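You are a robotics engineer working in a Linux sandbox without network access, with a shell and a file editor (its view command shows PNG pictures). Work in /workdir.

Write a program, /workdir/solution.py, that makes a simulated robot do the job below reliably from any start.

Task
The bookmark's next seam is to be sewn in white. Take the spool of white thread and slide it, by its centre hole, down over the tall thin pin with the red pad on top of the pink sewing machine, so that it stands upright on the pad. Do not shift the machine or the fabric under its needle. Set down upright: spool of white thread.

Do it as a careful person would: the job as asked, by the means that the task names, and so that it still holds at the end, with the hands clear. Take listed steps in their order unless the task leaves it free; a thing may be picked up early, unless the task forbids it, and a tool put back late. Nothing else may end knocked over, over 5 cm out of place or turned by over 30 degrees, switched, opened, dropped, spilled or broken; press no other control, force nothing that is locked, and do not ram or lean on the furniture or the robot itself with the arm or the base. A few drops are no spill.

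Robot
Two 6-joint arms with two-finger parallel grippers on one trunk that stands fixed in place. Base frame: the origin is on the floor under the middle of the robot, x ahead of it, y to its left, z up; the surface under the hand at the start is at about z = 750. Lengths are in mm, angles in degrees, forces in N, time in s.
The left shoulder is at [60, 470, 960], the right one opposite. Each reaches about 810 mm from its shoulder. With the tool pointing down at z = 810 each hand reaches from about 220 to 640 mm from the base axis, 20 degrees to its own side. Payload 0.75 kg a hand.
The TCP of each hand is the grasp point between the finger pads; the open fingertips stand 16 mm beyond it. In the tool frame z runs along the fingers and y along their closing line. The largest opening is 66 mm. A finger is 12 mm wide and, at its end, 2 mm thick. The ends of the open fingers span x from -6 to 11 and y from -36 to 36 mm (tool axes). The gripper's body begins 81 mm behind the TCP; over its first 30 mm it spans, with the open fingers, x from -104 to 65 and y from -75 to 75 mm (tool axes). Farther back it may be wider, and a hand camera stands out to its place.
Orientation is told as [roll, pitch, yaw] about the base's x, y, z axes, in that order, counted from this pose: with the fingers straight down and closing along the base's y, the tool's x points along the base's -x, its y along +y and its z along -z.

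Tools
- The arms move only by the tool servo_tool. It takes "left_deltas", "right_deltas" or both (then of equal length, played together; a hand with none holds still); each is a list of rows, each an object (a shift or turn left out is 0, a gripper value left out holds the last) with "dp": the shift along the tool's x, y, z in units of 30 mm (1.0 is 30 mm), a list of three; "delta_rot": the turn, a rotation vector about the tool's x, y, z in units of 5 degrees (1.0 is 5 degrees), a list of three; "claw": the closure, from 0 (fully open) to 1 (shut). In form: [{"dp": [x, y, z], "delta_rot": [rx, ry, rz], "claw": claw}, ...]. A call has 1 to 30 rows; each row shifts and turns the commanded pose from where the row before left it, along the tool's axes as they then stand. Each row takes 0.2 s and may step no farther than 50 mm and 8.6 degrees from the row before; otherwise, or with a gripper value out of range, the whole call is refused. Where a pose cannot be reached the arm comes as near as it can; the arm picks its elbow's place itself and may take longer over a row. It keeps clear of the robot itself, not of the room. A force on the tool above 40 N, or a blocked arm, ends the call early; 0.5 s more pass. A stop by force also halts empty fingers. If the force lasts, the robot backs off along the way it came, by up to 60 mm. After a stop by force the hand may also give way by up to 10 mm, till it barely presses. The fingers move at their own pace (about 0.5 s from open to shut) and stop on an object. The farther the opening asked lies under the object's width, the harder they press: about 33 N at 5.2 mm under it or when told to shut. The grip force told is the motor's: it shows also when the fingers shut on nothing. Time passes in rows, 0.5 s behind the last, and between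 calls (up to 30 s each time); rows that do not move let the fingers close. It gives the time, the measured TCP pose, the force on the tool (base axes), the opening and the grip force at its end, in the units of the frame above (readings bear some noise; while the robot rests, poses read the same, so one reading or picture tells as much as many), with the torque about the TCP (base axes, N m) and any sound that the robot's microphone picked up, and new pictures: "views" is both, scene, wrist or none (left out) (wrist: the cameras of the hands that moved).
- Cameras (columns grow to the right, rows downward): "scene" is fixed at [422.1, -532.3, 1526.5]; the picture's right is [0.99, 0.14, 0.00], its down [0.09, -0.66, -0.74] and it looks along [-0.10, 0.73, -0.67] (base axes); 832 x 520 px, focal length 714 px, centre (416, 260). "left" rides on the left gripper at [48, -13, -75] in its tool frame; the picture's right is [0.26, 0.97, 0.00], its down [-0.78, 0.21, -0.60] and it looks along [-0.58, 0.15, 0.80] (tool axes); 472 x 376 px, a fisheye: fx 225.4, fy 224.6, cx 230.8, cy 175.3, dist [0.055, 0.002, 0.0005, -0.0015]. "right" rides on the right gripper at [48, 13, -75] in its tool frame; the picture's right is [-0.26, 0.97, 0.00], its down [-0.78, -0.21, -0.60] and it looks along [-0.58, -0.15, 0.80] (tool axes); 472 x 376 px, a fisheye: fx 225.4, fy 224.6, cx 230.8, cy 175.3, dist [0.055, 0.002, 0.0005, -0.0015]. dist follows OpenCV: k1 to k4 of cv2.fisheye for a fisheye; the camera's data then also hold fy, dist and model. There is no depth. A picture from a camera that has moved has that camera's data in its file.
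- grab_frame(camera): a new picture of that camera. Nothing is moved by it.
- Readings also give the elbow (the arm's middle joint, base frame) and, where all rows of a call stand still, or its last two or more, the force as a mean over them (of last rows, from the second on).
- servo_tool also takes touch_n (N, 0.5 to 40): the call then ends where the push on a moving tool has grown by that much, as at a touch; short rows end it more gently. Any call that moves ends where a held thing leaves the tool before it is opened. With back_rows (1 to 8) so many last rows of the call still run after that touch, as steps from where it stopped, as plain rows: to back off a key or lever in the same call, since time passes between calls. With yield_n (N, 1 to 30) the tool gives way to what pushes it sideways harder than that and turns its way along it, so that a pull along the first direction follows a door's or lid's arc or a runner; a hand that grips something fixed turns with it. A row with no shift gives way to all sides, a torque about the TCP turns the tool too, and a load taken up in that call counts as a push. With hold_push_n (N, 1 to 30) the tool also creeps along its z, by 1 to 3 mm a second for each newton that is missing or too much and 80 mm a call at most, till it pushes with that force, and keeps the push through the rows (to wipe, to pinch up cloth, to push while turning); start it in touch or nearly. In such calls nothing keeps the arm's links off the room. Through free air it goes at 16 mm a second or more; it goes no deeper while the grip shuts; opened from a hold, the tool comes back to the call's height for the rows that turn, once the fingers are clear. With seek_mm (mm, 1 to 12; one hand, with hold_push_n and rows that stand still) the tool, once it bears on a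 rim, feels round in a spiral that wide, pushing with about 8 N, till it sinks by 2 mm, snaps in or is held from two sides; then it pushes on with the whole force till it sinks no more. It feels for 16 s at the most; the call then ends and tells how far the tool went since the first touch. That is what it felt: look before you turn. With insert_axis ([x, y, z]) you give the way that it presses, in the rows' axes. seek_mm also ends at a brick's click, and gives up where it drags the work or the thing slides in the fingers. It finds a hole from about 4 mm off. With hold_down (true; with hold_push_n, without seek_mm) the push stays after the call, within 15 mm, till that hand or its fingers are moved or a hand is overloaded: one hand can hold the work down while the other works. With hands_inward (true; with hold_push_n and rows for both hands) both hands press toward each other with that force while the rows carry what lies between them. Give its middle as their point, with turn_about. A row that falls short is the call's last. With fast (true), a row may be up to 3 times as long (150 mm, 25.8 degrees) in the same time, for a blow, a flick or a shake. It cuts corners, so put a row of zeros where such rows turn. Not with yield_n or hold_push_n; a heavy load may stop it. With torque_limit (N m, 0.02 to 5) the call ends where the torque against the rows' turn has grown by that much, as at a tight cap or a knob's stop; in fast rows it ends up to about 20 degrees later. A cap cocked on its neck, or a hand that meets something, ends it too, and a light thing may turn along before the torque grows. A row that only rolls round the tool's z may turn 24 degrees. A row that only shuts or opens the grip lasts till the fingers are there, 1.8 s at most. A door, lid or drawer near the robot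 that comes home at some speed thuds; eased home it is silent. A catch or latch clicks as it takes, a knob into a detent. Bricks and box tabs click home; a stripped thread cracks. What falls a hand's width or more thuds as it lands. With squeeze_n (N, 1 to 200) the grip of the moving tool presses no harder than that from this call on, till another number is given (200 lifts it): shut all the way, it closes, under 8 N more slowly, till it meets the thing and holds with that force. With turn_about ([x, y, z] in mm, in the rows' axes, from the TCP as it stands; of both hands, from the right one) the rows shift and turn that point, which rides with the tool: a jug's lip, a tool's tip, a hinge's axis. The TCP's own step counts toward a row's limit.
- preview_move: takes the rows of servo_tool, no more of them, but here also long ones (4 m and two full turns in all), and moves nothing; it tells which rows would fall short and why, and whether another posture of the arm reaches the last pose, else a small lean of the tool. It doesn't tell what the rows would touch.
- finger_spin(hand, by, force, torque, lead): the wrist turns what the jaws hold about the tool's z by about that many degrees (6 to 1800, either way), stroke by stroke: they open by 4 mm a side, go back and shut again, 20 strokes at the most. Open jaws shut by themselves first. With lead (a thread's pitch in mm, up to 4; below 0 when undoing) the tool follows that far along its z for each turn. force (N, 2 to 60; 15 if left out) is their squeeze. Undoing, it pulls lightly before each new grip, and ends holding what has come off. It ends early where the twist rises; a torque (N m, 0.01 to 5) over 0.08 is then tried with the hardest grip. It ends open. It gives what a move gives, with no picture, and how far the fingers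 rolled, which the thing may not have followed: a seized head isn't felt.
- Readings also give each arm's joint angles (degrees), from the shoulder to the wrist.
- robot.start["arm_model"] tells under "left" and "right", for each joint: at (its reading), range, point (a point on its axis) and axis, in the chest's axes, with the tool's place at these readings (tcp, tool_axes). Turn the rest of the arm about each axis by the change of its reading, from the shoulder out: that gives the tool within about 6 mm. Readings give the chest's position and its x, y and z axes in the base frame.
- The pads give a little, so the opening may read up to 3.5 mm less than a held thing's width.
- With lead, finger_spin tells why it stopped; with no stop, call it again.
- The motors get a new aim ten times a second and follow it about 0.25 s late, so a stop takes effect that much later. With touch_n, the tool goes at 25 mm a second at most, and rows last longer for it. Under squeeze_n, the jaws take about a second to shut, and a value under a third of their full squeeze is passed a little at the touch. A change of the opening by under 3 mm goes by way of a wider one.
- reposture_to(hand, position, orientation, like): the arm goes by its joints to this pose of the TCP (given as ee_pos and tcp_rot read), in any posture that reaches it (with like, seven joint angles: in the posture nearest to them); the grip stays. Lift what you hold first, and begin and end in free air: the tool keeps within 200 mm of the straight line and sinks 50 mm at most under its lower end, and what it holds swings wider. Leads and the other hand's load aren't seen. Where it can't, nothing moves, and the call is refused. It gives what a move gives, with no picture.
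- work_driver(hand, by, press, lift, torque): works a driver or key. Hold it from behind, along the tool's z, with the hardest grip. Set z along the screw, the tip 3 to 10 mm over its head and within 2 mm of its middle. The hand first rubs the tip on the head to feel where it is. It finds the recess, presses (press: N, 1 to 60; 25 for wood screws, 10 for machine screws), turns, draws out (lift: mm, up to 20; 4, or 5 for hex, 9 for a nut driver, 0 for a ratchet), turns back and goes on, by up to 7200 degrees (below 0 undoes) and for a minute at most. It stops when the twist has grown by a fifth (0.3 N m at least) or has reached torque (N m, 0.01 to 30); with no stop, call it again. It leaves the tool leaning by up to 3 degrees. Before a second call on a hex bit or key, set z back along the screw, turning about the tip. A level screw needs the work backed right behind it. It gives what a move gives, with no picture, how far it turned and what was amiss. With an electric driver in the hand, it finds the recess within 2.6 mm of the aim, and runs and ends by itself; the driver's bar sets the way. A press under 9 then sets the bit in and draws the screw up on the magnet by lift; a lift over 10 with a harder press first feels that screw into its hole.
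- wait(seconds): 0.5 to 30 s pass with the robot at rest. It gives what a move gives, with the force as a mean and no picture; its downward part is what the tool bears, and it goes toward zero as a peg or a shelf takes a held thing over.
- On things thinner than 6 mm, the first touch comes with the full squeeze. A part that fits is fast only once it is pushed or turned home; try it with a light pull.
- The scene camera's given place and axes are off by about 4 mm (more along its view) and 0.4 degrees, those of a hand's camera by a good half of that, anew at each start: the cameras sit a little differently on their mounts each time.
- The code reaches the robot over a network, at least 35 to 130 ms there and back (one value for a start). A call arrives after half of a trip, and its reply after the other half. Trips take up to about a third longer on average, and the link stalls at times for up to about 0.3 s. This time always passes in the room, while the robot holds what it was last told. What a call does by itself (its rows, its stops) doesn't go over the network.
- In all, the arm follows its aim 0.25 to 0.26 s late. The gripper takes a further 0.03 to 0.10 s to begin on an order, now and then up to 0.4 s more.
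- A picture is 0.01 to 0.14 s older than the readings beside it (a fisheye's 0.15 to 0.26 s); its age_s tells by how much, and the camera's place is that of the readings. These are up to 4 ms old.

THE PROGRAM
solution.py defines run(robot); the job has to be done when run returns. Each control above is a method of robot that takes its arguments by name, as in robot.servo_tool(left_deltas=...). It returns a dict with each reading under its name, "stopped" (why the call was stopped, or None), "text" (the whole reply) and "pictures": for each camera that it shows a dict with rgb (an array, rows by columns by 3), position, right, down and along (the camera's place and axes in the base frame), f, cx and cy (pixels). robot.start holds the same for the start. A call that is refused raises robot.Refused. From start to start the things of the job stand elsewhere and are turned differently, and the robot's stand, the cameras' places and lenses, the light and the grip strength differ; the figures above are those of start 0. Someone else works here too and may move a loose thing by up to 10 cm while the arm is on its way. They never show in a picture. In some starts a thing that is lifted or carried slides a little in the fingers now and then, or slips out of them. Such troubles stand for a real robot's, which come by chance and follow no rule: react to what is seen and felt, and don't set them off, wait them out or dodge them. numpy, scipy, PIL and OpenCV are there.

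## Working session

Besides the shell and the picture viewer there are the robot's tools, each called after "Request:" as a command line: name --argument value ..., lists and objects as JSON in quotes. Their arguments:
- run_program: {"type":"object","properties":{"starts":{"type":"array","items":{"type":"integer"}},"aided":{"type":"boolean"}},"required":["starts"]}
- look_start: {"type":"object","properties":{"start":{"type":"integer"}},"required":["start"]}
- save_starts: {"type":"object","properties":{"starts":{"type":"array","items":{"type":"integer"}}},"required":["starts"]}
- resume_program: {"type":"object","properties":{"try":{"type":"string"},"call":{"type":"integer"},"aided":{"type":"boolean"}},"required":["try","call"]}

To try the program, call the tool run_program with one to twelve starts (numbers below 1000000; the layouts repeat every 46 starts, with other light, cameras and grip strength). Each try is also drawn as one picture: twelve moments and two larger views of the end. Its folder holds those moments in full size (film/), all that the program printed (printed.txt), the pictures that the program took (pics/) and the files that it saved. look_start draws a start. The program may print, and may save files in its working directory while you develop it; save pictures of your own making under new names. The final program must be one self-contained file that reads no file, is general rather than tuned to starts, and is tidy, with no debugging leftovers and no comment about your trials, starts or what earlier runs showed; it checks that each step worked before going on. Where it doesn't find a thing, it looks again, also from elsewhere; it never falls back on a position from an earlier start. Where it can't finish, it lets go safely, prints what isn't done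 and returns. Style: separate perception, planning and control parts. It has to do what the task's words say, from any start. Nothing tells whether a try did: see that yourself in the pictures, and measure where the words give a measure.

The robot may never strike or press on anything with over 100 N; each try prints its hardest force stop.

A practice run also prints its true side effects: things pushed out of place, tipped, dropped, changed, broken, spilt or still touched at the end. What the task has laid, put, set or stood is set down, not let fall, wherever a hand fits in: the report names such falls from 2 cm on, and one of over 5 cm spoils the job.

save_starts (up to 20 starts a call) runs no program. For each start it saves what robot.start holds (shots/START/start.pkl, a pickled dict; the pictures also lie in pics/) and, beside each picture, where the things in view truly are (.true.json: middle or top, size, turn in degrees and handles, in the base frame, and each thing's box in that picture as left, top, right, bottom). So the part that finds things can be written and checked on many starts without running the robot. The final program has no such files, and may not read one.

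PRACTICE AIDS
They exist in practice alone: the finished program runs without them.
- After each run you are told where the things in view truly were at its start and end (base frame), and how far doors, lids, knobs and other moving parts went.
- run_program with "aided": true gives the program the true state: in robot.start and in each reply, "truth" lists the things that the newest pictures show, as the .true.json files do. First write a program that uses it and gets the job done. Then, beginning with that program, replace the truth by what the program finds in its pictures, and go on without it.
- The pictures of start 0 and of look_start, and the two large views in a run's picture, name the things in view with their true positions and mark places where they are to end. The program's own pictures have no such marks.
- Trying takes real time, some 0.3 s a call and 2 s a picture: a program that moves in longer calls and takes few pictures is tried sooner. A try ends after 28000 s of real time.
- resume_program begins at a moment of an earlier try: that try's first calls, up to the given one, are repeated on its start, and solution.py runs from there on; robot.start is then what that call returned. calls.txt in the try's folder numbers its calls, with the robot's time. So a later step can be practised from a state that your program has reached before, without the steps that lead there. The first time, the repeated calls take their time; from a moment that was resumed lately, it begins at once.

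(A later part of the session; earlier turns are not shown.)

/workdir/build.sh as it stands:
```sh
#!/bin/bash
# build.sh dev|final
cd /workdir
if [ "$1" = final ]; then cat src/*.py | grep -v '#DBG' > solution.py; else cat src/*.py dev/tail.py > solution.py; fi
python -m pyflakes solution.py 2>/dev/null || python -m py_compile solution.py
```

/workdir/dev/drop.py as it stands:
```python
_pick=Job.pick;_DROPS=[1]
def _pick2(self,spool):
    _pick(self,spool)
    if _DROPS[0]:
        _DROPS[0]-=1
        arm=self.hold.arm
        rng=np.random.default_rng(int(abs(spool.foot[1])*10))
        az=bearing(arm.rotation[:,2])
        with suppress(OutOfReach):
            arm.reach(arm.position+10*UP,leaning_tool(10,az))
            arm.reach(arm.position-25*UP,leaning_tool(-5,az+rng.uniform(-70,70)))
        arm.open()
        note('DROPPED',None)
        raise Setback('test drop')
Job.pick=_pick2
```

```bash
cd /workdir && cat src/0_head.py src/5_arm.py src/4_plan.py
```

```text
"""Slide the spool of white thread down over the sewing machine's spool pin.

Lengths are in mm, angles in degrees, all in the robot's base frame.
"""
from contextlib import suppress
from dataclasses import dataclass, field, replace
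from itertools import product

import cv2
import numpy as np
from scipy.spatial.transform import Rotation

UP = np.array([0.0, 0.0, 1.0])
TABLE_Z = 750.0

# Sizes of the things.
SPOOL_HEIGHT, FLANGE_RADIUS, THREAD_RADIUS, HOLE_RADIUS = 42.0, 13.0, 12.25, 2.9
FLANGE_THICKNESS, GROOVE_HEIGHT = 2.0, 2.35
PIN_LENGTH, PIN_RADIUS = 40.0, 2.2
PAD_RADIUS, PAD_THICKNESS, PAD_ABOVE_TABLE = 8.85, 1.0, 219.0


def unit(v):
    return v / np.linalg.norm(v, axis=-1, keepdims=True)


def turn(axis, degrees):
    """Rotation matrix about the axis 'x', 'y' or 'z'."""
    c, s = np.cos(np.radians(degrees)), np.sin(np.radians(degrees))
    i, j = {"x": (1, 2), "y": (2, 0), "z": (0, 1)}[axis]
    m = np.eye(3)
    m[i, i], m[i, j], m[j, i], m[j, j] = c, -s, s, c
    return m


def swing(a, b):
    """The least rotation that takes the unit vector a to b."""
    axis = np.cross(a, b)
    size = np.linalg.norm(axis)
    return Rotation.from_rotvec(axis / max(size, 1e-12) * np.arctan2(size, a @ b)).as_matrix()


def heading(degrees):
    return np.array([np.cos(np.radians(degrees)), np.sin(np.radians(degrees)), 0.0])


def bearing(v):
    return float(np.degrees(np.arctan2(v[1], v[0])))


def wrap(degrees):
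    return (degrees + 180.0) % 360.0 - 180.0


# ----------------------------------------------------------------------------
# Control: one arm
# ----------------------------------------------------------------------------

class Stopped(Exception):
    """A move ended early, or not where it should."""


class OutOfReach(Stopped):
    """A move was not begun, as the arm could not follow it."""


class Arm:
    """Moves an arm joint by joint, allowing for each joint's friction."""

    def __init__(self, robot, name):
        self.robot, self.name = robot, name
        self.kin = Kinematics(name, robot.start)
        # A joint's reading less its aim, after it has turned forward (row 0) and back (row 1).
        self.lag = np.array([[-0.15, 0.3, -0.3, -0.4, -0.2, -0.3], [0.15, 2.5, 0.9, 0.4, 0.6, 0.3]])
        self._read(robot.start)
        self.aim = self.joints.copy()       # the joints of the commanded pose
        self.aim_known = False

    def _read(self, reply):
        self.joints = self.kin.from_readings(reply[self.name + "_joint angles"])
        self.position = np.array(reply[self.name + "_ee_pos"], float)
        self.rotation = tool_rotation(reply[self.name + "_tcp_rot"])
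        self.opening = reply[self.name + "_gripper_width"]

    def _lose_aim(self, reason):
        self.aim, self.aim_known = self.joints.copy(), False
        raise Stopped(reason)

    def _finish(self, reply):
        self._read(reply)
        note("arm", None, arm=self, reply=reply)  #DBG
        if reply["stopped"] or "out of reach" in reply["text"]:
            self._lose_aim(reply["stopped"] or f"the {self.name} arm fell short")

    def _servo(self, rows, **options):
        self._finish(self.robot.servo_tool(**{self.name + "_deltas": rows}, **options))

    def balls(self):
        return self.kin.balls(self.joints, self.opening)

    def view(self):
        return View(self.robot.grab_frame(camera=self.name)["pictures"][self.name])

    def reposture(self, route):
        """Go through joint waypoints by absolute orders, after which the aim is known exactly."""
        for q in route:
            position, rotation = self.kin.pose(q)
            angles = Rotation.from_matrix(rotation @ TOOL_DOWN).as_euler("xyz", degrees=True)
            try:
                reply = self.robot.reposture_to(hand=self.name, position=position.tolist(),
                                                orientation=angles.tolist(), like=self.kin.to_readings(q))
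            except self.robot.Refused:
                self.follow([q])
            else:
                self.aim, self.aim_known = q.copy(), True
                self._finish(reply)

    def _rows(self, aims, step):
        """(row, aim after it) for leading the aim through joint waypoints, about `step` mm a row."""
        position, rotation = self.kin.pose(self.aim)
        for a, b in zip([self.aim] + aims, aims):
            way = [self.kin.pose(a + t * (b - a)) for t in np.linspace(0, 1, 9)]
            length = max(np.linalg.norm(p1 - p0) for (p0, _), (p1, _) in zip(way, way[1:])) * 8
            spin = max(Rotation.from_matrix(r0.T @ r1).magnitude() for (_, r0), (_, r1) in zip(way, way[1:])) * 8
            count = int(max(length / step, np.degrees(spin) / 7.0, np.abs(b - a).max() / 9.0)) + 1
            for t in np.arange(1, count + 1) / count:
                p, r = self.kin.pose(a + t * (b - a))
                twist = Rotation.from_matrix(rotation.T @ r).as_rotvec(degrees=True)
                shift = rotation.T @ (p - position)
                yield {"dp": (shift / 30.0).tolist(), "delta_rot": (twist / 5.0).tolist()}, a + t * (b - a)
                position, rotation = p, r
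        yield {}, aims[-1].copy()

    def follow(self, aims, step=22.0, preview=True):
        """Lead the aim through joint waypoints, and check that the arm has followed."""
        steps = list(self._rows(aims, step))
        for first in range(0, len(steps), 30):
            rows, passed = (list(part) for part in zip(*steps[first:first + 30]))
            if preview and "fall short" in self.robot.preview_move(**{self.name + "_deltas": rows})["text"]:
                raise OutOfReach(f"the {self.name} arm can't go that way")
            self.aim = passed[-1]
            self._servo(rows)
        if np.any(np.abs(self.joints - self.aim) > [4.0, 7.0, 6.0, 40.0, 8.0, 40.0]):
            self._lose_aim(f"the {self.name} arm has strayed")

    def _lag_toward(self, change, otherwise):
        return np.where(np.abs(change) < 0.06, otherwise, np.where(change > 0, self.lag[0], self.lag[1]))

    def go(self, route, step=22.0):
        """Bring the joints' readings through the waypoints, and learn the friction's lag from it."""
        aims, lag = [], self.joints - self.aim
        for before, q in zip([self.joints] + route, route):
            old, lag = lag, self._lag_toward(q - before, lag)
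            if np.abs(lag - old).max() > 0.5:
                aims.append(before - lag + 0.15 * (lag - old))      # takes up the slack first
            aims.append(q - lag)
        self.follow(aims, step)
        moved = self.joints - before
        for j in np.nonzero(np.abs(moved) > 0.35)[0]:
            row = int(moved[j] < 0)
            self.lag[row, j] += 0.6 * np.clip(self.joints[j] - self.aim[j] - self.lag[row, j], -0.6, 0.6)

    def reach(self, position, rotation, step=12.0):
        """A short, nearly straight move of the TCP."""
        start = self.kin.pose(self.joints)[0]
        count = int(np.linalg.norm(position - start) / 30.0) + 1
        route, q = [], self.joints
        for part in np.arange(1, count + 1) / count:
            q = self.kin.solve_near(q, start + part * (position - start), rotation)
            route.append(q)
        self.go(route, step)

    def creep(self, point, sideways, drop):
        """A fine step of a point on the tool: down by the shoulder, sideways by the waist and the wrist."""
        aim = self.aim + creeping_step(self.kin, self.joints, point, sideways, drop)
        if drop > 0.0:
            aim[SHOULDER] = max(aim[SHOULDER], self.joints[SHOULDER] - 0.45)
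        self.follow([aim], preview=False)

    def push(self):
        """About how hard (N) the shoulder presses the hand down, its own friction included."""
        return 10.0 * (self.aim[SHOULDER] - self.joints[SHOULDER] + 0.3)

    def relax(self):
        """Leave every joint where it is, held by its friction alone."""
        self.follow([self.joints - self.lag.mean(0)], preview=False)

    def open(self, width=FULL_OPENING):
        self._servo([{"claw": 1.0 - width / FULL_OPENING}, {}])

    def shut(self, force):
        self._servo([{"claw": 1.0}, {}, {}], squeeze_n=force)


# ----------------------------------------------------------------------------
# Planning: grasps, the watching hand's place and routes
# ----------------------------------------------------------------------------

GRIP_HEIGHT = 26.0          # of the TCP above a standing spool's foot
CARRY_Z = TABLE_Z + PAD_ABOVE_TABLE + PIN_LENGTH + GRIP_HEIGHT + 45.0
LOOK_BACK = 115.0           # from where the hand first looks at the spool, along the fingers
BLIND_GAP = 45.0            # the clearance wanted where the hand moves by its readings alone
PLATFORM = (np.array([-260.0, -615.0, 765.0]), np.array([176.0, 615.0, 836.0]))
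MACHINE = (np.array([-105.0, -52.0, -219.0]), np.array([135.0, 68.0, 0.0]))
MACHINE_POSTS = (np.array([-48.0, -6.0, 0.0]), np.array([6.0, 6.0, PIN_LENGTH]))


def box_distance(points, box):
    return np.linalg.norm(np.maximum(np.maximum(box[0] - points, points - box[1]), 0.0), axis=-1)


def ball_gap(a, b):
    return float((np.linalg.norm(a[0][:, None] - b[0], axis=-1) - a[1][:, None] - b[1]).min())


@dataclass
class Room:
    """What the arms must keep clear of."""
    pad: np.ndarray
    heading: float

    def clearance(self, balls):
        centres, radii = balls
        local = (centres - self.pad) @ turn("z", self.heading)
        distance = np.min([box_distance(centres, PLATFORM), box_distance(local, MACHINE),
                           box_distance(local, MACHINE_POSTS), centres[:, 2] - TABLE_Z + 15.0], axis=0)
        return float((distance - radii).min())

    def hides(self, eye, points):
        """Which of the points are in the machine or behind it, seen from the eye."""
        way = points[:, None] + np.linspace(0.0, 1.0, 40)[:, None] * (eye - points)[:, None]
        return (box_distance((way - self.pad) @ turn("z", self.heading), MACHINE) == 0.0).any(1)


def facing(kin, point):
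    return bearing(point - kin.shoulder)


def around_shoulder(kin, inward, radius, z, lean):
    """Joints for a hand that is swung by `inward` degrees toward the robot's middle."""
    azimuth = -inward * np.sign(kin.shoulder[1])
    place = np.r_[kin.shoulder[:2], z] + radius * heading(azimuth)
    return kin.solve(place, leaning_tool(lean, azimuth))


def parked(kin):
    """Drawn back on its own side, well above the table."""
    return around_shoulder(kin, 20.0, 290.0, kin.shoulder[2] + 160.0, 20.0)


def plan_parking(kin, room, eye):
    """Like parked, but where the arm hides least of the pin and of the table before the machine from the eye."""
    table = np.array(list(product((-210.0, -140.0, -70.0, 0.0, 70.0), (130.0, 190.0, 250.0, 310.0), [-200.0])))
    rays = unit(room.pad + np.r_[np.zeros((10, 3)), table] @ turn("z", room.heading).T - eye)
    options = []
    for inward, radius in product(np.arange(0.0, 56.0, 5.0), (290.0, 230.0)):
        q = around_shoulder(kin, inward, radius, kin.shoulder[2] + 160.0, 20.0)
        if q is not None:
            centres, radii = kin.balls(q)
            gap = np.linalg.norm(np.cross(rays[:, None], centres - eye), axis=-1) - radii
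            hidden = np.clip(1.0 - gap.min(1) / 40.0, 0.0, 1.0).mean()
            options.append((hidden + 0.0005 * abs(inward - 20.0) - 0.0001 * radius, q))
    return cheapest(options)[1]


def lookouts(kin, room):
    """Joints from which the hand's camera overlooks the table, each as low as is safe."""
    for inward, radius in ((55.0, 430.0), (30.0, 380.0), (70.0, 520.0), (5.0, 340.0)):
        for z in (940.0, 1000.0, 1090.0) if room is not None else (1110.0,):
            q = around_shoulder(kin, inward, radius, z, 5.0 + max(z - 940.0, 0.0) / 5.0)
            if q is not None and (room is None or room.clearance(kin.balls(q)) > 50.0):
                yield q
                break


def over_pin(kin, room, lean, height, back=0.0):
    azimuth = facing(kin, room.pad)
    return kin.solve(room.pad + height * UP - back * heading(azimuth), leaning_tool(lean, azimuth))


def upright_pose(grip, foot, azimuth):
    """The tool's pose that stands the spool, held as `grip` in the tool's frame, upright at `foot`."""
    rotation = leaning_tool(grip_lean(grip), azimuth)
    rotation = swing(rotation @ grip.axis, UP) @ rotation
    return foot - rotation @ grip.foot, rotation


def grip_lean(grip):
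    """The lean of the hand at which the held spool is upright."""
    return float(np.degrees(np.arctan2(-grip.axis[0], -grip.axis[2])))


def fingertip_height(grip):
    """How high the fingers end above the held spool's foot."""
    return float(min((np.array([x, 0.0, 16.0]) - grip.foot) @ grip.axis for x in (-6.0, 11.0)))


def fits_on_pin(grip):
    """Whether the spool is held so that the hand stays clear of the pin and the machine."""
    return 36.0 < grip_lean(grip) < 66.0 and 0.0 < fingertip_height(grip) < 26.0


def plan_staging(kin, room, grip):
    """Joints that hold the spool just short of the pin, or None if it can't be put on as it is held."""
    if not fits_on_pin(grip):
        return None
    azimuth = facing(kin, room.pad)
    above = room.pad + (PIN_LENGTH + 22.0) * UP
    if kin.solve(*upright_pose(grip, above, azimuth), slack=3.0) is None:
        return None
    return kin.solve(*upright_pose(grip, above + 6.0 * UP - 55.0 * heading(azimuth), azimuth))


def creeping_step(kin, q, point, sideways, drop):
    """The change of joints that lowers a point by the shoulder and steers it by the waist and the wrist."""
    jacobian = kin.jacobian(q, point)
    change = np.zeros(6)
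    change[SHOULDER] = drop / -jacobian[2, SHOULDER]
    steering = jacobian[:2, [WAIST, WRIST_PITCH]]
    change[[WAIST, WRIST_PITCH]] = np.linalg.solve(steering.T @ steering + 0.05 * np.eye(2),
                                                   steering.T @ (sideways - jacobian[:2] @ change))
    return change


def axis_for_descent(kin, q, foot, place):
    """The spool's axis, at that place from the pin's tip, from which creeping down the pin brings it upright."""
    jacobian = kin.jacobian(q, foot)[:, [WAIST, SHOULDER, WRIST_PITCH]]
    change = np.linalg.solve(jacobian[:3], (10.0 - PIN_LENGTH) * UP - place)
    return Rotation.from_rotvec(-jacobian[3:] @ change, degrees=True).apply(UP)


def shifted_joints(kin, q, foot, offset, wanted):
    """Joints near q that take the held spool from one pose by the pin's tip to another."""
    jacobian = kin.jacobian(q, foot)
    change = np.r_[wanted.foot - offset.foot, np.degrees(np.cross(offset.axis, wanted.axis))[:2], 0.0]
    weighted = jacobian.T * np.array([1.0, 1.0, 1.0, 1.0, 1.0, 0.01])
    return q + np.linalg.solve(weighted @ jacobian + 1e-3 * np.eye(6), weighted @ change)


@dataclass
class Grasp:
    hand: str
    lean: float
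    azimuth: float
    opening: float

    def rotation(self):
        return leaning_tool(self.lean, self.azimuth)

    def oriented(self, spool):
        """A lying spool with that end as its foot which will be down when the hand has raised it."""
        if spool.lies() and spool.axis @ heading(self.azimuth) < 0.0:
            return Rod(spool.at(SPOOL_HEIGHT), -spool.axis, quality=spool.quality)
        return spool

    def position(self, spool, back=0.0):
        """Where the TCP grips the spool, or stands `back` short of that."""
        point = self.oriented(spool).at(GRIP_HEIGHT) + (7.0 if spool.lies() else 0.0) * UP
        return point - back * self.rotation()[:, 2] + 0.15 * back * UP


def grasp_cost(kin, room, grasp, spool, least_gap=10.0):
    """How awkward a grasp is; infinite where it is out of reach or too near to something."""
    places = [grasp.position(spool, back) for back in (0.0, 60.0, LOOK_BACK)] + [grasp.position(spool) + 60 * UP]
    gaps = []
    for place in places:
        q = kin.solve(place, grasp.rotation(), slack=14.0)
        if q is None:
            return np.inf
        gaps.append(room.clearance(kin.balls(q, grasp.opening)))
        if gaps[-1] < least_gap:
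            return np.inf
    wrist = places[0] - kin.hand * grasp.rotation()[:, 2]
    swerve = abs(wrap(grasp.azimuth - facing(kin, wrist)))
    tightness = max(24.0 - min(gaps), 0.0) / 4.0 + max(BLIND_GAP - gaps[2], 0.0) / 25.0
    return (swerve / (25.0 if grasp.lean > 40.0 else 100.0) + tightness
            + max(np.linalg.norm(wrist - kin.shoulder) - 560.0, 0.0) / 30.0 + (FULL_OPENING - grasp.opening) / 20.0)


def cheapest(options):
    """Of (cost, choice) pairs the best that is possible, else (inf, None)."""
    return min((o for o in options if np.isfinite(o[0])), key=lambda o: o[0], default=(np.inf, None))


def side_grasps(kins, room, spool):
    """(cost, grasp) for the grasps of a standing spool with which the same hand reaches over the pin."""
    for hand, kin in kins.items():
        for lean in (45.0, 50.0, 55.0):
            q = over_pin(kin, room, lean, PIN_LENGTH + GRIP_HEIGHT + 25.0)
            if q is None:
                continue
            stretch = max(65.0 - q[ELBOW], 0.0) / 10.0 + abs(lean - 50.0) / 8.0
            for swerve in np.arange(-90.0, 91.0, 10.0):
                for opening in (FULL_OPENING, 48.0):
                    grasp = Grasp(hand, lean, facing(kin, spool.foot) + swerve, opening)
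                    yield stretch + grasp_cost(kin, room, grasp, spool), grasp


def relay_grasps(kins, room, spool):
    """(cost, grasp) for grasps that serve to stand the spool up at a better spot."""
    if spool.lies():
        leans, azimuths = (-32.0, -40.0, -48.0), bearing(spool.axis) + np.array([0.0, 180.0])
    else:
        leans, azimuths = (-15.0, 0.0, 15.0, 30.0, 45.0), np.arange(-180.0, 180.0, 15.0)
    for hand, lean, azimuth, opening in product(kins, leans, azimuths, (FULL_OPENING, 48.0)):
        grasp = Grasp(hand, lean, azimuth, opening)
        yield grasp_cost(kins[hand], room, grasp, spool, least_gap=0.0), grasp


def plan_grasp(kins, room, spool, failed):
    """A grasp from the side that does for the whole job if there is one, else any; unlike those that failed."""
    def untried(options):
        for cost, grasp in options:
            turns = [abs(wrap(grasp.azimuth - old.azimuth)) for old in failed if old.hand == grasp.hand]
            yield cost + sum(3.0 if angle < 25.0 else 0.8 for angle in turns), grasp

    cost, grasp = (np.inf, None) if spool.lies() else cheapest(untried(side_grasps(kins, room, spool)))
    return grasp if cost < 5.5 else cheapest(untried(relay_grasps(kins, room, spool)))[1] or grasp


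def spots_for_relay(kins, room):
    """(cost, spot) for places on the table before the machine from which a side grasp is easy."""
    for along, front in product((-60.0, -15.0, 30.0, 75.0), (135.0, 165.0, 195.0)):
        spot = room.pad + turn("z", room.heading) @ [along, front, 0.0]
        spot[2] = TABLE_Z
        yield cheapest(side_grasps(kins, room, Rod(spot)))[0], spot


def plan_setting_down(kin, room, grip, spots):
    """Joints above the best of the (cost, spot) at which this hand can stand the spool, or None."""
    options = []
    for (cost, spot), azimuth in product(spots, np.arange(-180.0, 180.0, 15.0)):
        grasp = Grasp("", grip_lean(grip), azimuth, 48.0)
        q = kin.solve(*upright_pose(grip, spot + 35.0 * UP, azimuth))
        if q is not None:
            options.append((cost + grasp_cost(kin, room, grasp, Rod(spot), least_gap=5.0), q))
    return cheapest(options)[1]


def plan_watch(kin, room, holder, lean):
    """Joints at which the free hand's camera sees the pin from near, clear of the holding arm."""
    heights = (GRIP_HEIGHT, GRIP_HEIGHT + PIN_LENGTH + 25.0)
    busy = [holder.balls(q, 40.0) for h in heights for back in (0.0, 50.0)
            if (q := over_pin(holder, room, lean, h, back)) is not None]
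    for back in np.arange(55.0, 260.0, 8.0):
        for watch_lean in (52.0, 58.0, 64.0):
            rise = 0.17 * back + 0.9 * (watch_lean - 52.0) + 50.0
            q = over_pin(kin, room, watch_lean, rise, back)
            if q is None:
                continue
            balls = kin.balls(q)
            if room.clearance(balls) > 22.0 and all(ball_gap(balls, b) > 22.0 for b in busy):
                return q
    return None


def raised(kin, q):
    """The same hand at carrying height, drawn in as far as that needs."""
    position, rotation = kin.pose(q)
    inward = -heading(q[WAIST])
    for draw in (0.0, 40.0, 80.0, 120.0, 180.0):
        place = np.r_[position[:2], max(position[2], CARRY_Z)] + draw * inward
        if kin.solve(place, rotation) is not None:
            for part in (0.25, 0.5, 0.75, 1.0):
                q = kin.solve_near(q, position + part * (place - position), rotation)
            return q
    return parked(kin)


def plan_route(kin, room, start, goal, other, opening):
    """Joint waypoints from start to goal that keep best clear of the room and the other arm."""
    def clearance(q):
        balls = kin.balls(q, opening)
        return min(room.clearance(balls), ball_gap(balls, other))

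    ends = [(kin.pose(q)[0], clearance(q) - 3.0) for q in (start, goal)]

    def shortfall(q):
        place = kin.pose(q)[0]
        return min(BLIND_GAP, *(gap + 0.15 * np.linalg.norm(place - end) for end, gap in ends)) - clearance(q)

    def worst(route):
        return max(0.0, *(shortfall(a + t * (b - a)) for a, b in zip([start] + route, route)
                          for t in np.linspace(0, 1, 3 + int(np.abs(b - a).max() / 3))))

    if worst([goal]) == 0.0:
        return [goal]
    up, down = raised(kin, start), raised(kin, goal)
    routes = [[goal], [up, goal], [down, goal], [up, down, goal], [up, parked(kin), goal],
              [up, parked(kin), down, goal]]
    return min(routes, key=lambda route: worst(route) + 0.5 * len(route))
```

```bash
cd /workdir && cat src/2_find.py src/2b_gauge.py
```

```text
# ----------------------------------------------------------------------------
# Perception: finding the pin, the machine and the spool
# ----------------------------------------------------------------------------

WORK_MIDDLE = np.array([380.0, 0.0, TABLE_Z + 100.0])

# The machine's bed, pillar and arm, from the pad: levels of (height, lengthwise span, span back to front).
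MACHINE_BLOCKS = (((-219, (-92, 130), (-46, 62)), (-170, (-92, 130), (-42, 56))),
                  ((-170, (-92, -25), (-42, 56)), (-20, (-75, -25), (-22, 34))),
                  ((-80, (-75, 100), (-28, 44)), (-8, (-60, 90), (-18, 30))))
MACHINE_BOBBIN = np.array([-9.0, 47.0, -42.0])


def in_work_area(points):
    x, y = points[..., 0], points[..., 1]
    return (x > 120) & (np.hypot(x - 60, np.abs(y) - 470) < 830) & (np.abs(y) < 700)


def local_maxima(image, sigma, least):
    """Pixels (column, row) of the blobs in a one-plane image, strongest first."""
    smooth = cv2.GaussianBlur(image, (0, 0), sigma)
    rows, columns = np.nonzero((smooth >= cv2.dilate(smooth, np.ones((5, 5)))) & (smooth > least))
    return np.c_[columns, rows][np.argsort(-smooth[rows, columns])].astype(float)


def circle(radii, count=12):
    return np.concatenate([r * np.array([heading(a) for a in np.arange(count) * 360 / count]) for r in radii])


def disc(radius):
    return cv2.getStructuringElement(cv2.MORPH_ELLIPSE, (2 * radius + 1, 2 * radius + 1))


def tint(planes):
    return planes[..., 1:] / (planes[..., :1] + 1.0)


def redness(planes):
    return (planes[..., 1] - 0.6 * np.maximum(-planes[..., 2] - 0.5 * planes[..., 1], 0)) / (planes[..., 0] + 15)


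def near_pixel(view, pixels, point, slack):
    """Which pixels may show a point, given the doubt (mm) about it and about the camera's aim."""
    aim = 0.3 if view.dist is not None else 0.02
    reach = aim * view.focal[0] + slack * view.pixels_per_mm(point)
    return np.linalg.norm(pixels - view.project(point), axis=-1) < reach


def find_pin(view, expected=None, hidden=None):
    """The thin pin on its red pad, anywhere or near where it is expected."""
    scale = view.pixels_per_mm(WORK_MIDDLE + 120 * UP if expected is None else expected)
    red = np.clip(redness(view.planes), 0, 0.6)
    pixels = local_maxima(red - cv2.GaussianBlur(red, (0, 0), 12 * scale), 3.2 * scale, 0.04)
    if expected is None:
        feet = view.at_height(pixels, TABLE_Z + PAD_ABOVE_TABLE)
        feet = feet[in_work_area(feet)]
    else:
        pixels = pixels[near_pixel(view, pixels, expected, 18.0)]
        feet = view.eye + view.rays(pixels) * np.linalg.norm(expected - view.eye)
    fixed = view.dist is None
    best = None
    for foot in feet[:10]:
        prior = Rod(foot, cov=spread(2.5, 0.4 if fixed else 3.5, foot - view.eye, 4.0 if fixed else 10.0))
        pin = fit(view, pin_outline, prior, hidden, samples=600)
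        pad = view.project(pin.foot + circle([6.0]))
        if not view.shows(pad, 0).any():
            continue
        contrast = np.median(redness(view.sample(pad[view.shows(pad, 0)])))
        around = view.sample(view.project(pin.foot - 4 * UP + circle([15.0])))
        pale = np.mean((redness(around) < 0.6 * contrast) & (around[:, 0] > 70))
        pin.quality *= min(contrast / 0.25, 1.0) * (0.4 + 0.6 * pale)
        if pin.quality > (0.22 if best is None else best.quality):
            best = pin
    return best


def machine_heading(view, pin):
    """The direction from the pin to the machine's needle end, by its pink silhouette and its red bobbin.

    Only headings are tried at which the machine's front is toward the robot.
    """
    planes = cv2.GaussianBlur(view.planes, (0, 0), 1.5)
    telling = (planes[..., 0] > 70) & (planes[..., 0] < 248)        # neither dark nor washed out
    rosy = (planes[..., 1] + 0.5 * planes[..., 2]) / (planes[..., 0] + 15)
    pink = np.clip((rosy - np.median(rosy[telling & (planes[..., 0] > 120)]) - 0.008) / 0.015, 0, 1)
    votes = np.where(telling, pink - 0.3, 0.0)
    blocks = [np.array([(a, b, z) for z, lengths, widths in levels for a in lengths for b in widths], float)
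              for levels in MACHINE_BLOCKS]
    scale = view.pixels_per_mm(pin.foot)

    def score(angle):
        mask = np.zeros(votes.shape, np.uint8)
        for corners in blocks:
            pixels = view.project(pin.foot + corners @ turn("z", angle).T)
            cv2.fillConvexPoly(mask, cv2.convexHull(pixels.round().astype(np.int32)), 1)
        bobbin = view.project(pin.foot + turn("z", angle) @ MACHINE_BOBBIN + circle([3.0], 6))
        off_pad = np.linalg.norm(bobbin - view.project(pin.foot), axis=1) > 15.0 * scale
        red = np.mean(np.clip(redness(view.sample(bobbin, 2.0)), 0.0, 0.5) * off_pad)
        return votes[mask > 0].sum() / (180.0 * scale) ** 2 + 0.15 * red

    return float(max(bearing(pin.foot) + np.arange(15.0, 166.0, 3.0), key=score))


def surroundings(view, middles):
    """Brightness and colour in a ring around a spool at each of these points."""
    scale = view.focal[0] / np.linalg.norm(middles - view.eye, axis=-1)
    return view.sample(view.project(middles)[:, None] + circle([32.0, 40.0], 24)[:, :2] * scale[:, None, None], 1.0)


def unlikeness(view, spool):
    """How far the colours inside this outline are from those of a plain spool of white thread."""
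    o = Outline(spool, view.eye)
    side = np.array([[spool.at(h) + THREAD_RADIUS * unit(o.front + k * o.side) for h in np.arange(7.0, 36.0, 3.5)]
                     for k in (-0.7, 0.0, 0.7)])
    thread = view.sample(view.project(side), 0.8)
    colour = tint(thread).reshape(-1, 2)
    if thread[..., 0].mean() < 65.0 or np.linalg.norm(colour.mean(0)) > 0.28:
        return np.inf
    if spool.lies():
        table = np.median(tint(surroundings(view, spool.at(SPOOL_HEIGHT / 2)[None])[0]), 0)
        uneven = (thread[..., 0].std(1) / thread[..., 0].mean(1)).max()
        return 1.5 * (uneven + max(np.linalg.norm(colour - table, axis=1).mean() - 0.04, 0.0))
    end = view.sample(view.project(spool.at(SPOOL_HEIGHT) + circle([8.0])), 0.8)
    return 1.5 * np.linalg.norm(np.r_[colour, tint(end)].std(0))


def unlikely_place(view, middles):
    """How much it tells against a spool at these points that they are remote or amid other things."""
    ring = surroundings(view, middles)
    look = np.concatenate([np.log(ring[..., :1] + 1.0) / 0.3, tint(ring) / 0.08], -1)
    crowded = (np.linalg.norm(look - np.median(look, 1, keepdims=True), axis=-1) > 1.0).mean(1)
    remote = np.clip(np.linalg.norm((middles - WORK_MIDDLE)[:, :2], axis=1) / 250.0 - 1.2, 0.0, 1.0)
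    return 0.4 * crowded + 0.25 * remote


def may_be_spool(view, middles, expected):
    """Which points are near the expected one or, with none expected, in reach and in clear sight."""
    pixels = view.project(middles)
    if expected is not None:
        return near_pixel(view, pixels, expected, 25.0)
    near = np.linalg.norm(middles - view.eye, axis=-1) < view.focal[0] / 0.45
    return in_work_area(middles) & near & view.shows(pixels, 6.0)


def standing_guesses(view, expected):
    """Poses of a standing spool under each dark hole in a pale end."""
    scale = view.pixels_per_mm(WORK_MIDDLE - 60 * UP if expected is None else expected)
    bright = np.log(cv2.GaussianBlur(view.planes[..., 0], (0, 0), 0.6) + 10)
    holes = cv2.morphologyEx(bright, cv2.MORPH_BLACKHAT, disc(int(4.5 * scale + 1.5)))
    tops = view.at_height(local_maxima(holes, max(scale, 0.8), 0.04), TABLE_Z + SPOOL_HEIGHT)
    tops = tops[may_be_spool(view, tops, expected)]
    if not len(tops):
        return
    rings = view.sample(view.project(tops[:, None] + circle([6.0, 9.0])))[..., 0]
    hole = view.sample(view.project(tops[:, None]), 1.0)[:, 0, 0]
    level = rings.mean(1) + 1.0
    likeness = np.minimum((rings.min(1) - hole) / level, 0.4) - 2.0 * rings.std(1) / level - (level < 90.0)
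    for i in np.argsort(-likeness)[:6]:
        if likeness[i] > -0.02:
            cov = doubt_on_table(view, tops[i], 1.5)
            yield Rod(tops[i] - SPOOL_HEIGHT * UP, cov=cov, quality=0.5 * likeness[i])


def lying_guesses(view, expected, hidden):
    """Poses of a lying spool at each patch of the table that is about its size and paler than all around it."""
    xs, ys = np.arange(100.0, 850.0, 2.5), np.arange(-700.0, 700.0, 2.5)
    grid = np.stack(np.broadcast_arrays(xs, ys[:, None], TABLE_Z + FLANGE_RADIUS), -1)
    pixels = view.project(grid)
    bright = np.log(np.where(view.shows(pixels), view.sample(pixels)[..., 0], 255.0) + 10).astype(np.float32)
    ground = cv2.morphologyEx(bright, cv2.MORPH_OPEN, disc(9))
    patches = cv2.morphologyEx(bright - ground, cv2.MORPH_OPEN, disc(2)) * (ground > np.log(80.0))
    columns, rows = local_maxima(patches, 3.0, 0.015).astype(int).T
    middles, contrast = grid[rows, columns], patches[rows, columns]
    keep = may_be_spool(view, middles, expected) & ~hidden(view.eye, middles)
    if not keep.any():
        return
    middles, contrast = middles[keep], contrast[keep]
    order = np.argsort(unlikely_place(view, middles) - np.minimum(contrast, 0.2))
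    for middle, azimuth in product(middles[order[:5]], (0.0, 45.0, 90.0, 135.0)):
        guess, sideways = Rod(middle - SPOOL_HEIGHT / 2 * heading(azimuth), heading(azimuth)), heading(azimuth + 90.0)
        turning = np.radians(15.0) * np.r_[-SPOOL_HEIGHT / 2 * sideways, sideways @ guess.across()]
        guess.cov = doubt_on_table(view, middle, [4.0, 4.0, 1.5]) + np.outer(turning, turning)
        yield guess


def doubt_on_table(view, point, shift):
    """Covariance of a pose that was placed by its height alone; a hand's camera knows its own pose badly."""
    sight = point - view.eye
    if view.dist is None:
        return spread(shift, 0.4, sight, 4.0)
    return spread(shift, 5.0, sight, 0.14 * np.linalg.norm(sight))


def best_spool(view, guesses, expected):
    """(score, spool) of the guess that comes to fit best; the spool is None if none fits well enough."""
    best = (0.43 if view.dist is None or expected is not None else 0.48, None)
    for guess in guesses:
        spool = fit(view, spool_outline, guess, samples=600)
        middle = spool.at(SPOOL_HEIGHT / 2)[None]
        if abs(middle[0, 2] - guess.at(SPOOL_HEIGHT / 2)[2]) < 42.0 and may_be_spool(view, middle, expected):
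            score = spool.quality + guess.quality - unlikeness(view, spool)
            if expected is None:
                score -= unlikely_place(view, middle)[0]
            if score > best[0]:
                best = (score, spool)
    note("  score", best[1], score=float(best[0]))  #DBG
    return best


def find_spool(view, hidden, expected=None):
    """The white spool, standing or lying on the table: anywhere, or near the pose in which it is expected."""
    if expected is not None:
        middle = expected.at(SPOOL_HEIGHT / 2)
        guesses = lying_guesses(view, middle, hidden) if expected.lies() else standing_guesses(view, middle)
        return best_spool(view, guesses, middle)[1]
    score, spool = best_spool(view, standing_guesses(view, None), None)
    if score > 0.65:
        return spool
    lying_score, lying = best_spool(view, lying_guesses(view, None, hidden), None)
    return lying if lying_score > score else spool


def spool_on_pad(view, pad):
    """Whether the white spool stands where this camera has the pad."""
    spool = fit(view, spool_outline, Rod(pad, cov=spread(1.5, 2.0, pad - view.eye, 2.0)))
    miss = np.linalg.norm(view.project(spool.foot) - view.project(pad)) / view.pixels_per_mm(pad)
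    red = np.median(redness(view.sample(view.project(pad + circle([6.0])))))
    note("on pad", spool, spool=spool, view=view, miss=float(miss), red=float(red))  #DBG
    return spool.quality > 0.35 and miss < 6.0 and red < 0.15 and unlikeness(view, spool) < 0.25


def clutter(view, spot):
    """How far the picture around a spot on the table is from bare, pale table top."""
    pixels = view.project(spot + circle([8.0, 16.0, 24.0, 32.0, 40.0], 24))
    if not view.shows(pixels).all():
        return 1.0
    planes = view.sample(pixels, 1.0)
    level = np.median(planes[:, 0])
    return float(np.abs(planes - np.median(planes, 0)).max() / (level + 1.0) + (level < 100.0))


# ----------------------------------------------------------------------------
# Perception: where the held spool is from the pin's tip, from several cameras
# ----------------------------------------------------------------------------

def behind(spool, eye):
    """A test for points that the spool hides from the eye."""
    def hidden(points):
        along = points[..., None, :] + np.arange(0, 70, 2.0)[:, None] * unit(eye - points)[..., None, :]
        height = (along - spool.foot) @ spool.axis
        radius = np.linalg.norm(along - spool.foot - height[..., None] * spool.axis, axis=-1)
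        return ((height > -1.0) & (height < SPOOL_HEIGHT + 1.0) & (radius < FLANGE_RADIUS + 1.0)).any(-1)
    return hidden


def from_tip(pin, spool):
    """The spool's pose with the pin's tip as origin and the pin as the vertical."""
    level = swing(pin.axis, UP)
    return Rod(level @ (spool.foot - pin.at(PIN_LENGTH)), level @ spool.axis)


def beside_tip(pin, offset):
    """The inverse of from_tip."""
    lean = swing(UP, pin.axis)
    return Rod(pin.at(PIN_LENGTH) + lean @ offset.foot, lean @ offset.axis)


def sight_doubt(view, rod, depth, lean):
    """Covariance for what one camera tells badly: distance, and lean along its line of sight."""
    sight = rod.at(20.0) - view.eye
    cov = spread(0.15 / view.pixels_per_mm(rod.foot), 0.25, sight, depth * np.linalg.norm(sight))
    level = unit(sight[:2])
    about_middle = np.r_[-20.0 * level, 0.0, level]
    return cov + np.radians(lean) ** 2 * np.outer(about_middle, about_middle)


def offset_seen(view, pin, spool):
    """from_tip, with the covariance that the two fits leave."""
    offset = from_tip(pin, spool)
    offset.cov = sight_doubt(view, spool, 0.025, 2.0)
    for rod, moved in ((pin, lambda r: from_tip(r, spool)), (spool, lambda r: from_tip(pin, r))):
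        slope = np.array([offset.change_to(moved(rod.changed(d))) for d in 1e-4 * np.eye(5)]).T / 1e-4
        offset.cov = offset.cov + slope @ rod.cov @ slope.T
    return offset


def merge(a, b):
    gain = a.cov @ np.linalg.inv(a.cov + b.cov)
    merged = a.changed(gain @ a.change_to(b))
    merged.cov = a.cov - gain @ a.cov
    return merged


def mismatch(a, b):
    gap = a.change_to(b)
    return float(gap @ np.linalg.solve(a.cov + b.cov, gap))


def track(view, outline_of, guess, doubts, hidden=None, good=0.45):
    """Fit near the guess, with ever wider doubts until the outline fits well."""
    best = None
    for doubt in doubts:
        rod = fit(view, outline_of, Rod(guess.foot, guess.axis, doubt), hidden)
        if best is None or rod.quality > best.quality + 0.03:
            best = rod
        if best.quality > good:
            break
    return best


def find_held_spool(view, guess, tcp, closing, usual):
    """The spool between the fingers; it may have slid, or turned about the line between the pads."""
    spool = fit(view, spool_outline, Rod(guess.foot, guess.axis, spread(1.2, 2.0)))
    if spool.quality > 0.88 * usual:
        return spool
    turns = [Rotation.from_rotvec(angle * closing, degrees=True).as_matrix()
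             for angle in (0, 8, -8, 16, -16, 24, -24, 34, -34, 46, -46)]
    poses = [Rod(tcp + r @ (guess.foot - tcp), r @ guess.axis, spread([3.0, 3.0, 5.0], 4.0)) for r in turns]
    slid = max((fit(view, spool_outline, pose, samples=700) for pose in poses), key=lambda rod: rod.quality)
    if slid.quality < spool.quality + 0.03:
        return spool
    return fit(view, spool_outline, Rod(slid.foot, slid.axis, spread(1.5, 3.0)))


def second_sight(view, pin, offset):
    """The offset as another camera has it, sought around the offset known so far."""
    guess = beside_tip(pin, offset)
    guess.cov = 1.5 * offset.cov + sight_doubt(view, guess, 0.015, 1.5) + spread(0.5, 0.5)
    spool = fit(view, spool_outline, guess)
    seen = offset_seen(view, pin, spool)
    seen.quality = spool.quality if mismatch(offset, seen) < 30.0 else 0.0
    note("  scene" if view.dist is None else "  watch", seen, pin=pin, spool=spool, view=view, chi=mismatch(offset, seen))  #DBG
    return seen


class PinGauge:
    """Measures the spool against the pin in each camera and merges the results."""

    def __init__(self, expected, scene_pin):
        self.expected = expected
        self.pins = {} if scene_pin is None else {"scene": scene_pin}
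        self.pushed = np.zeros(3)       # how far the fixed camera has the pad off its place of rest

    def _pin(self, name, view, spool, doubt):
        """The pin in this camera, sought afresh around where the camera has had it."""
        hidden = behind(spool, view.eye) if spool is not None else None
        if name in self.pins:
            known = self.pins[name]
            pin = fit(view, pin_outline, Rod(known.foot, known.axis, doubt), hidden)
            if pin.quality > 0.28:
                return pin
        pin = find_pin(view, self.expected, hidden)
        if pin is not None:
            self.pins.setdefault(name, pin)
        return pin

    def _other_pins(self, views, offset):
        """(view, pin) for those of the cameras at rest that show the pin."""
        found, self.pushed = [], np.zeros(3)
        for name, view in views.items():
            rest = self.pins.get(name)
            doubt = spread(0.6 if offset.foot[2] > 0.0 else 1.2, 0.25)
            pin = self._pin(name, view, rest and beside_tip(rest, offset), doubt)
            note("  pic " + name, None, view=view)  #DBG
            if pin is not None:
                found.append((view, pin))
                if rest is not None and view.dist is None and pin.quality > 0.5:
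                    self.pushed = view.at_height(view.project(pin.foot), rest.foot[2]) - rest.foot
        return found

    def measure(self, hand_view, spool, other_views):
        """The pose from the pin's tip of the spool that the hand's camera shows, or None."""
        pin = self._pin("hand", hand_view, spool, spread(2.5, 1.2))
        if pin is None:
            return None
        offset = offset_seen(hand_view, pin, spool)
        note("  hand", offset, pin=pin, spool=spool, view=hand_view)  #DBG
        others = self._other_pins(other_views, offset)
        if others and offset.foot[2] > -3.0:
            # From up here the hand's camera sees little of the pad: a clear side view tells the distance better.
            doubt = spread([0.0, 0.0, 2.5], 0.0, pin.at(PIN_LENGTH) - hand_view.eye, 5.0)
            loose = Rod(offset.foot, offset.axis, offset.cov + doubt)
            sights = [second_sight(*other, loose) for other in others]
            best = int(np.argmax([seen.quality for seen in sights]))
            if sights[best].quality > 0.42:
                offset = merge(loose, sights[best])
                del others[best]
        for other in others:
            seen = second_sight(*other, offset)
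            if seen.quality > 0.25:
                offset = merge(offset, seen)
        axis = self.pins["hand"].axis
        self.pins["hand"] = Rod(spool.foot - swing(UP, axis) @ offset.foot - PIN_LENGTH * axis, axis)
        note("fused", offset, pushed=self.pushed[:2])  #DBG
        if offset.foot[2] < 0.0:
            # The spool on the pin can rock the machine: measure from where the pin belongs.
            offset.foot = offset.foot + self.pushed * (1.0 - 0.7 / max(np.linalg.norm(self.pushed), 0.7))
        return offset
```

```bash
cd /workdir && ./build.sh dev && cat dev/drop.py >> solution.py && python -m py_compile solution.py && echo ok
```

```text
ok
```

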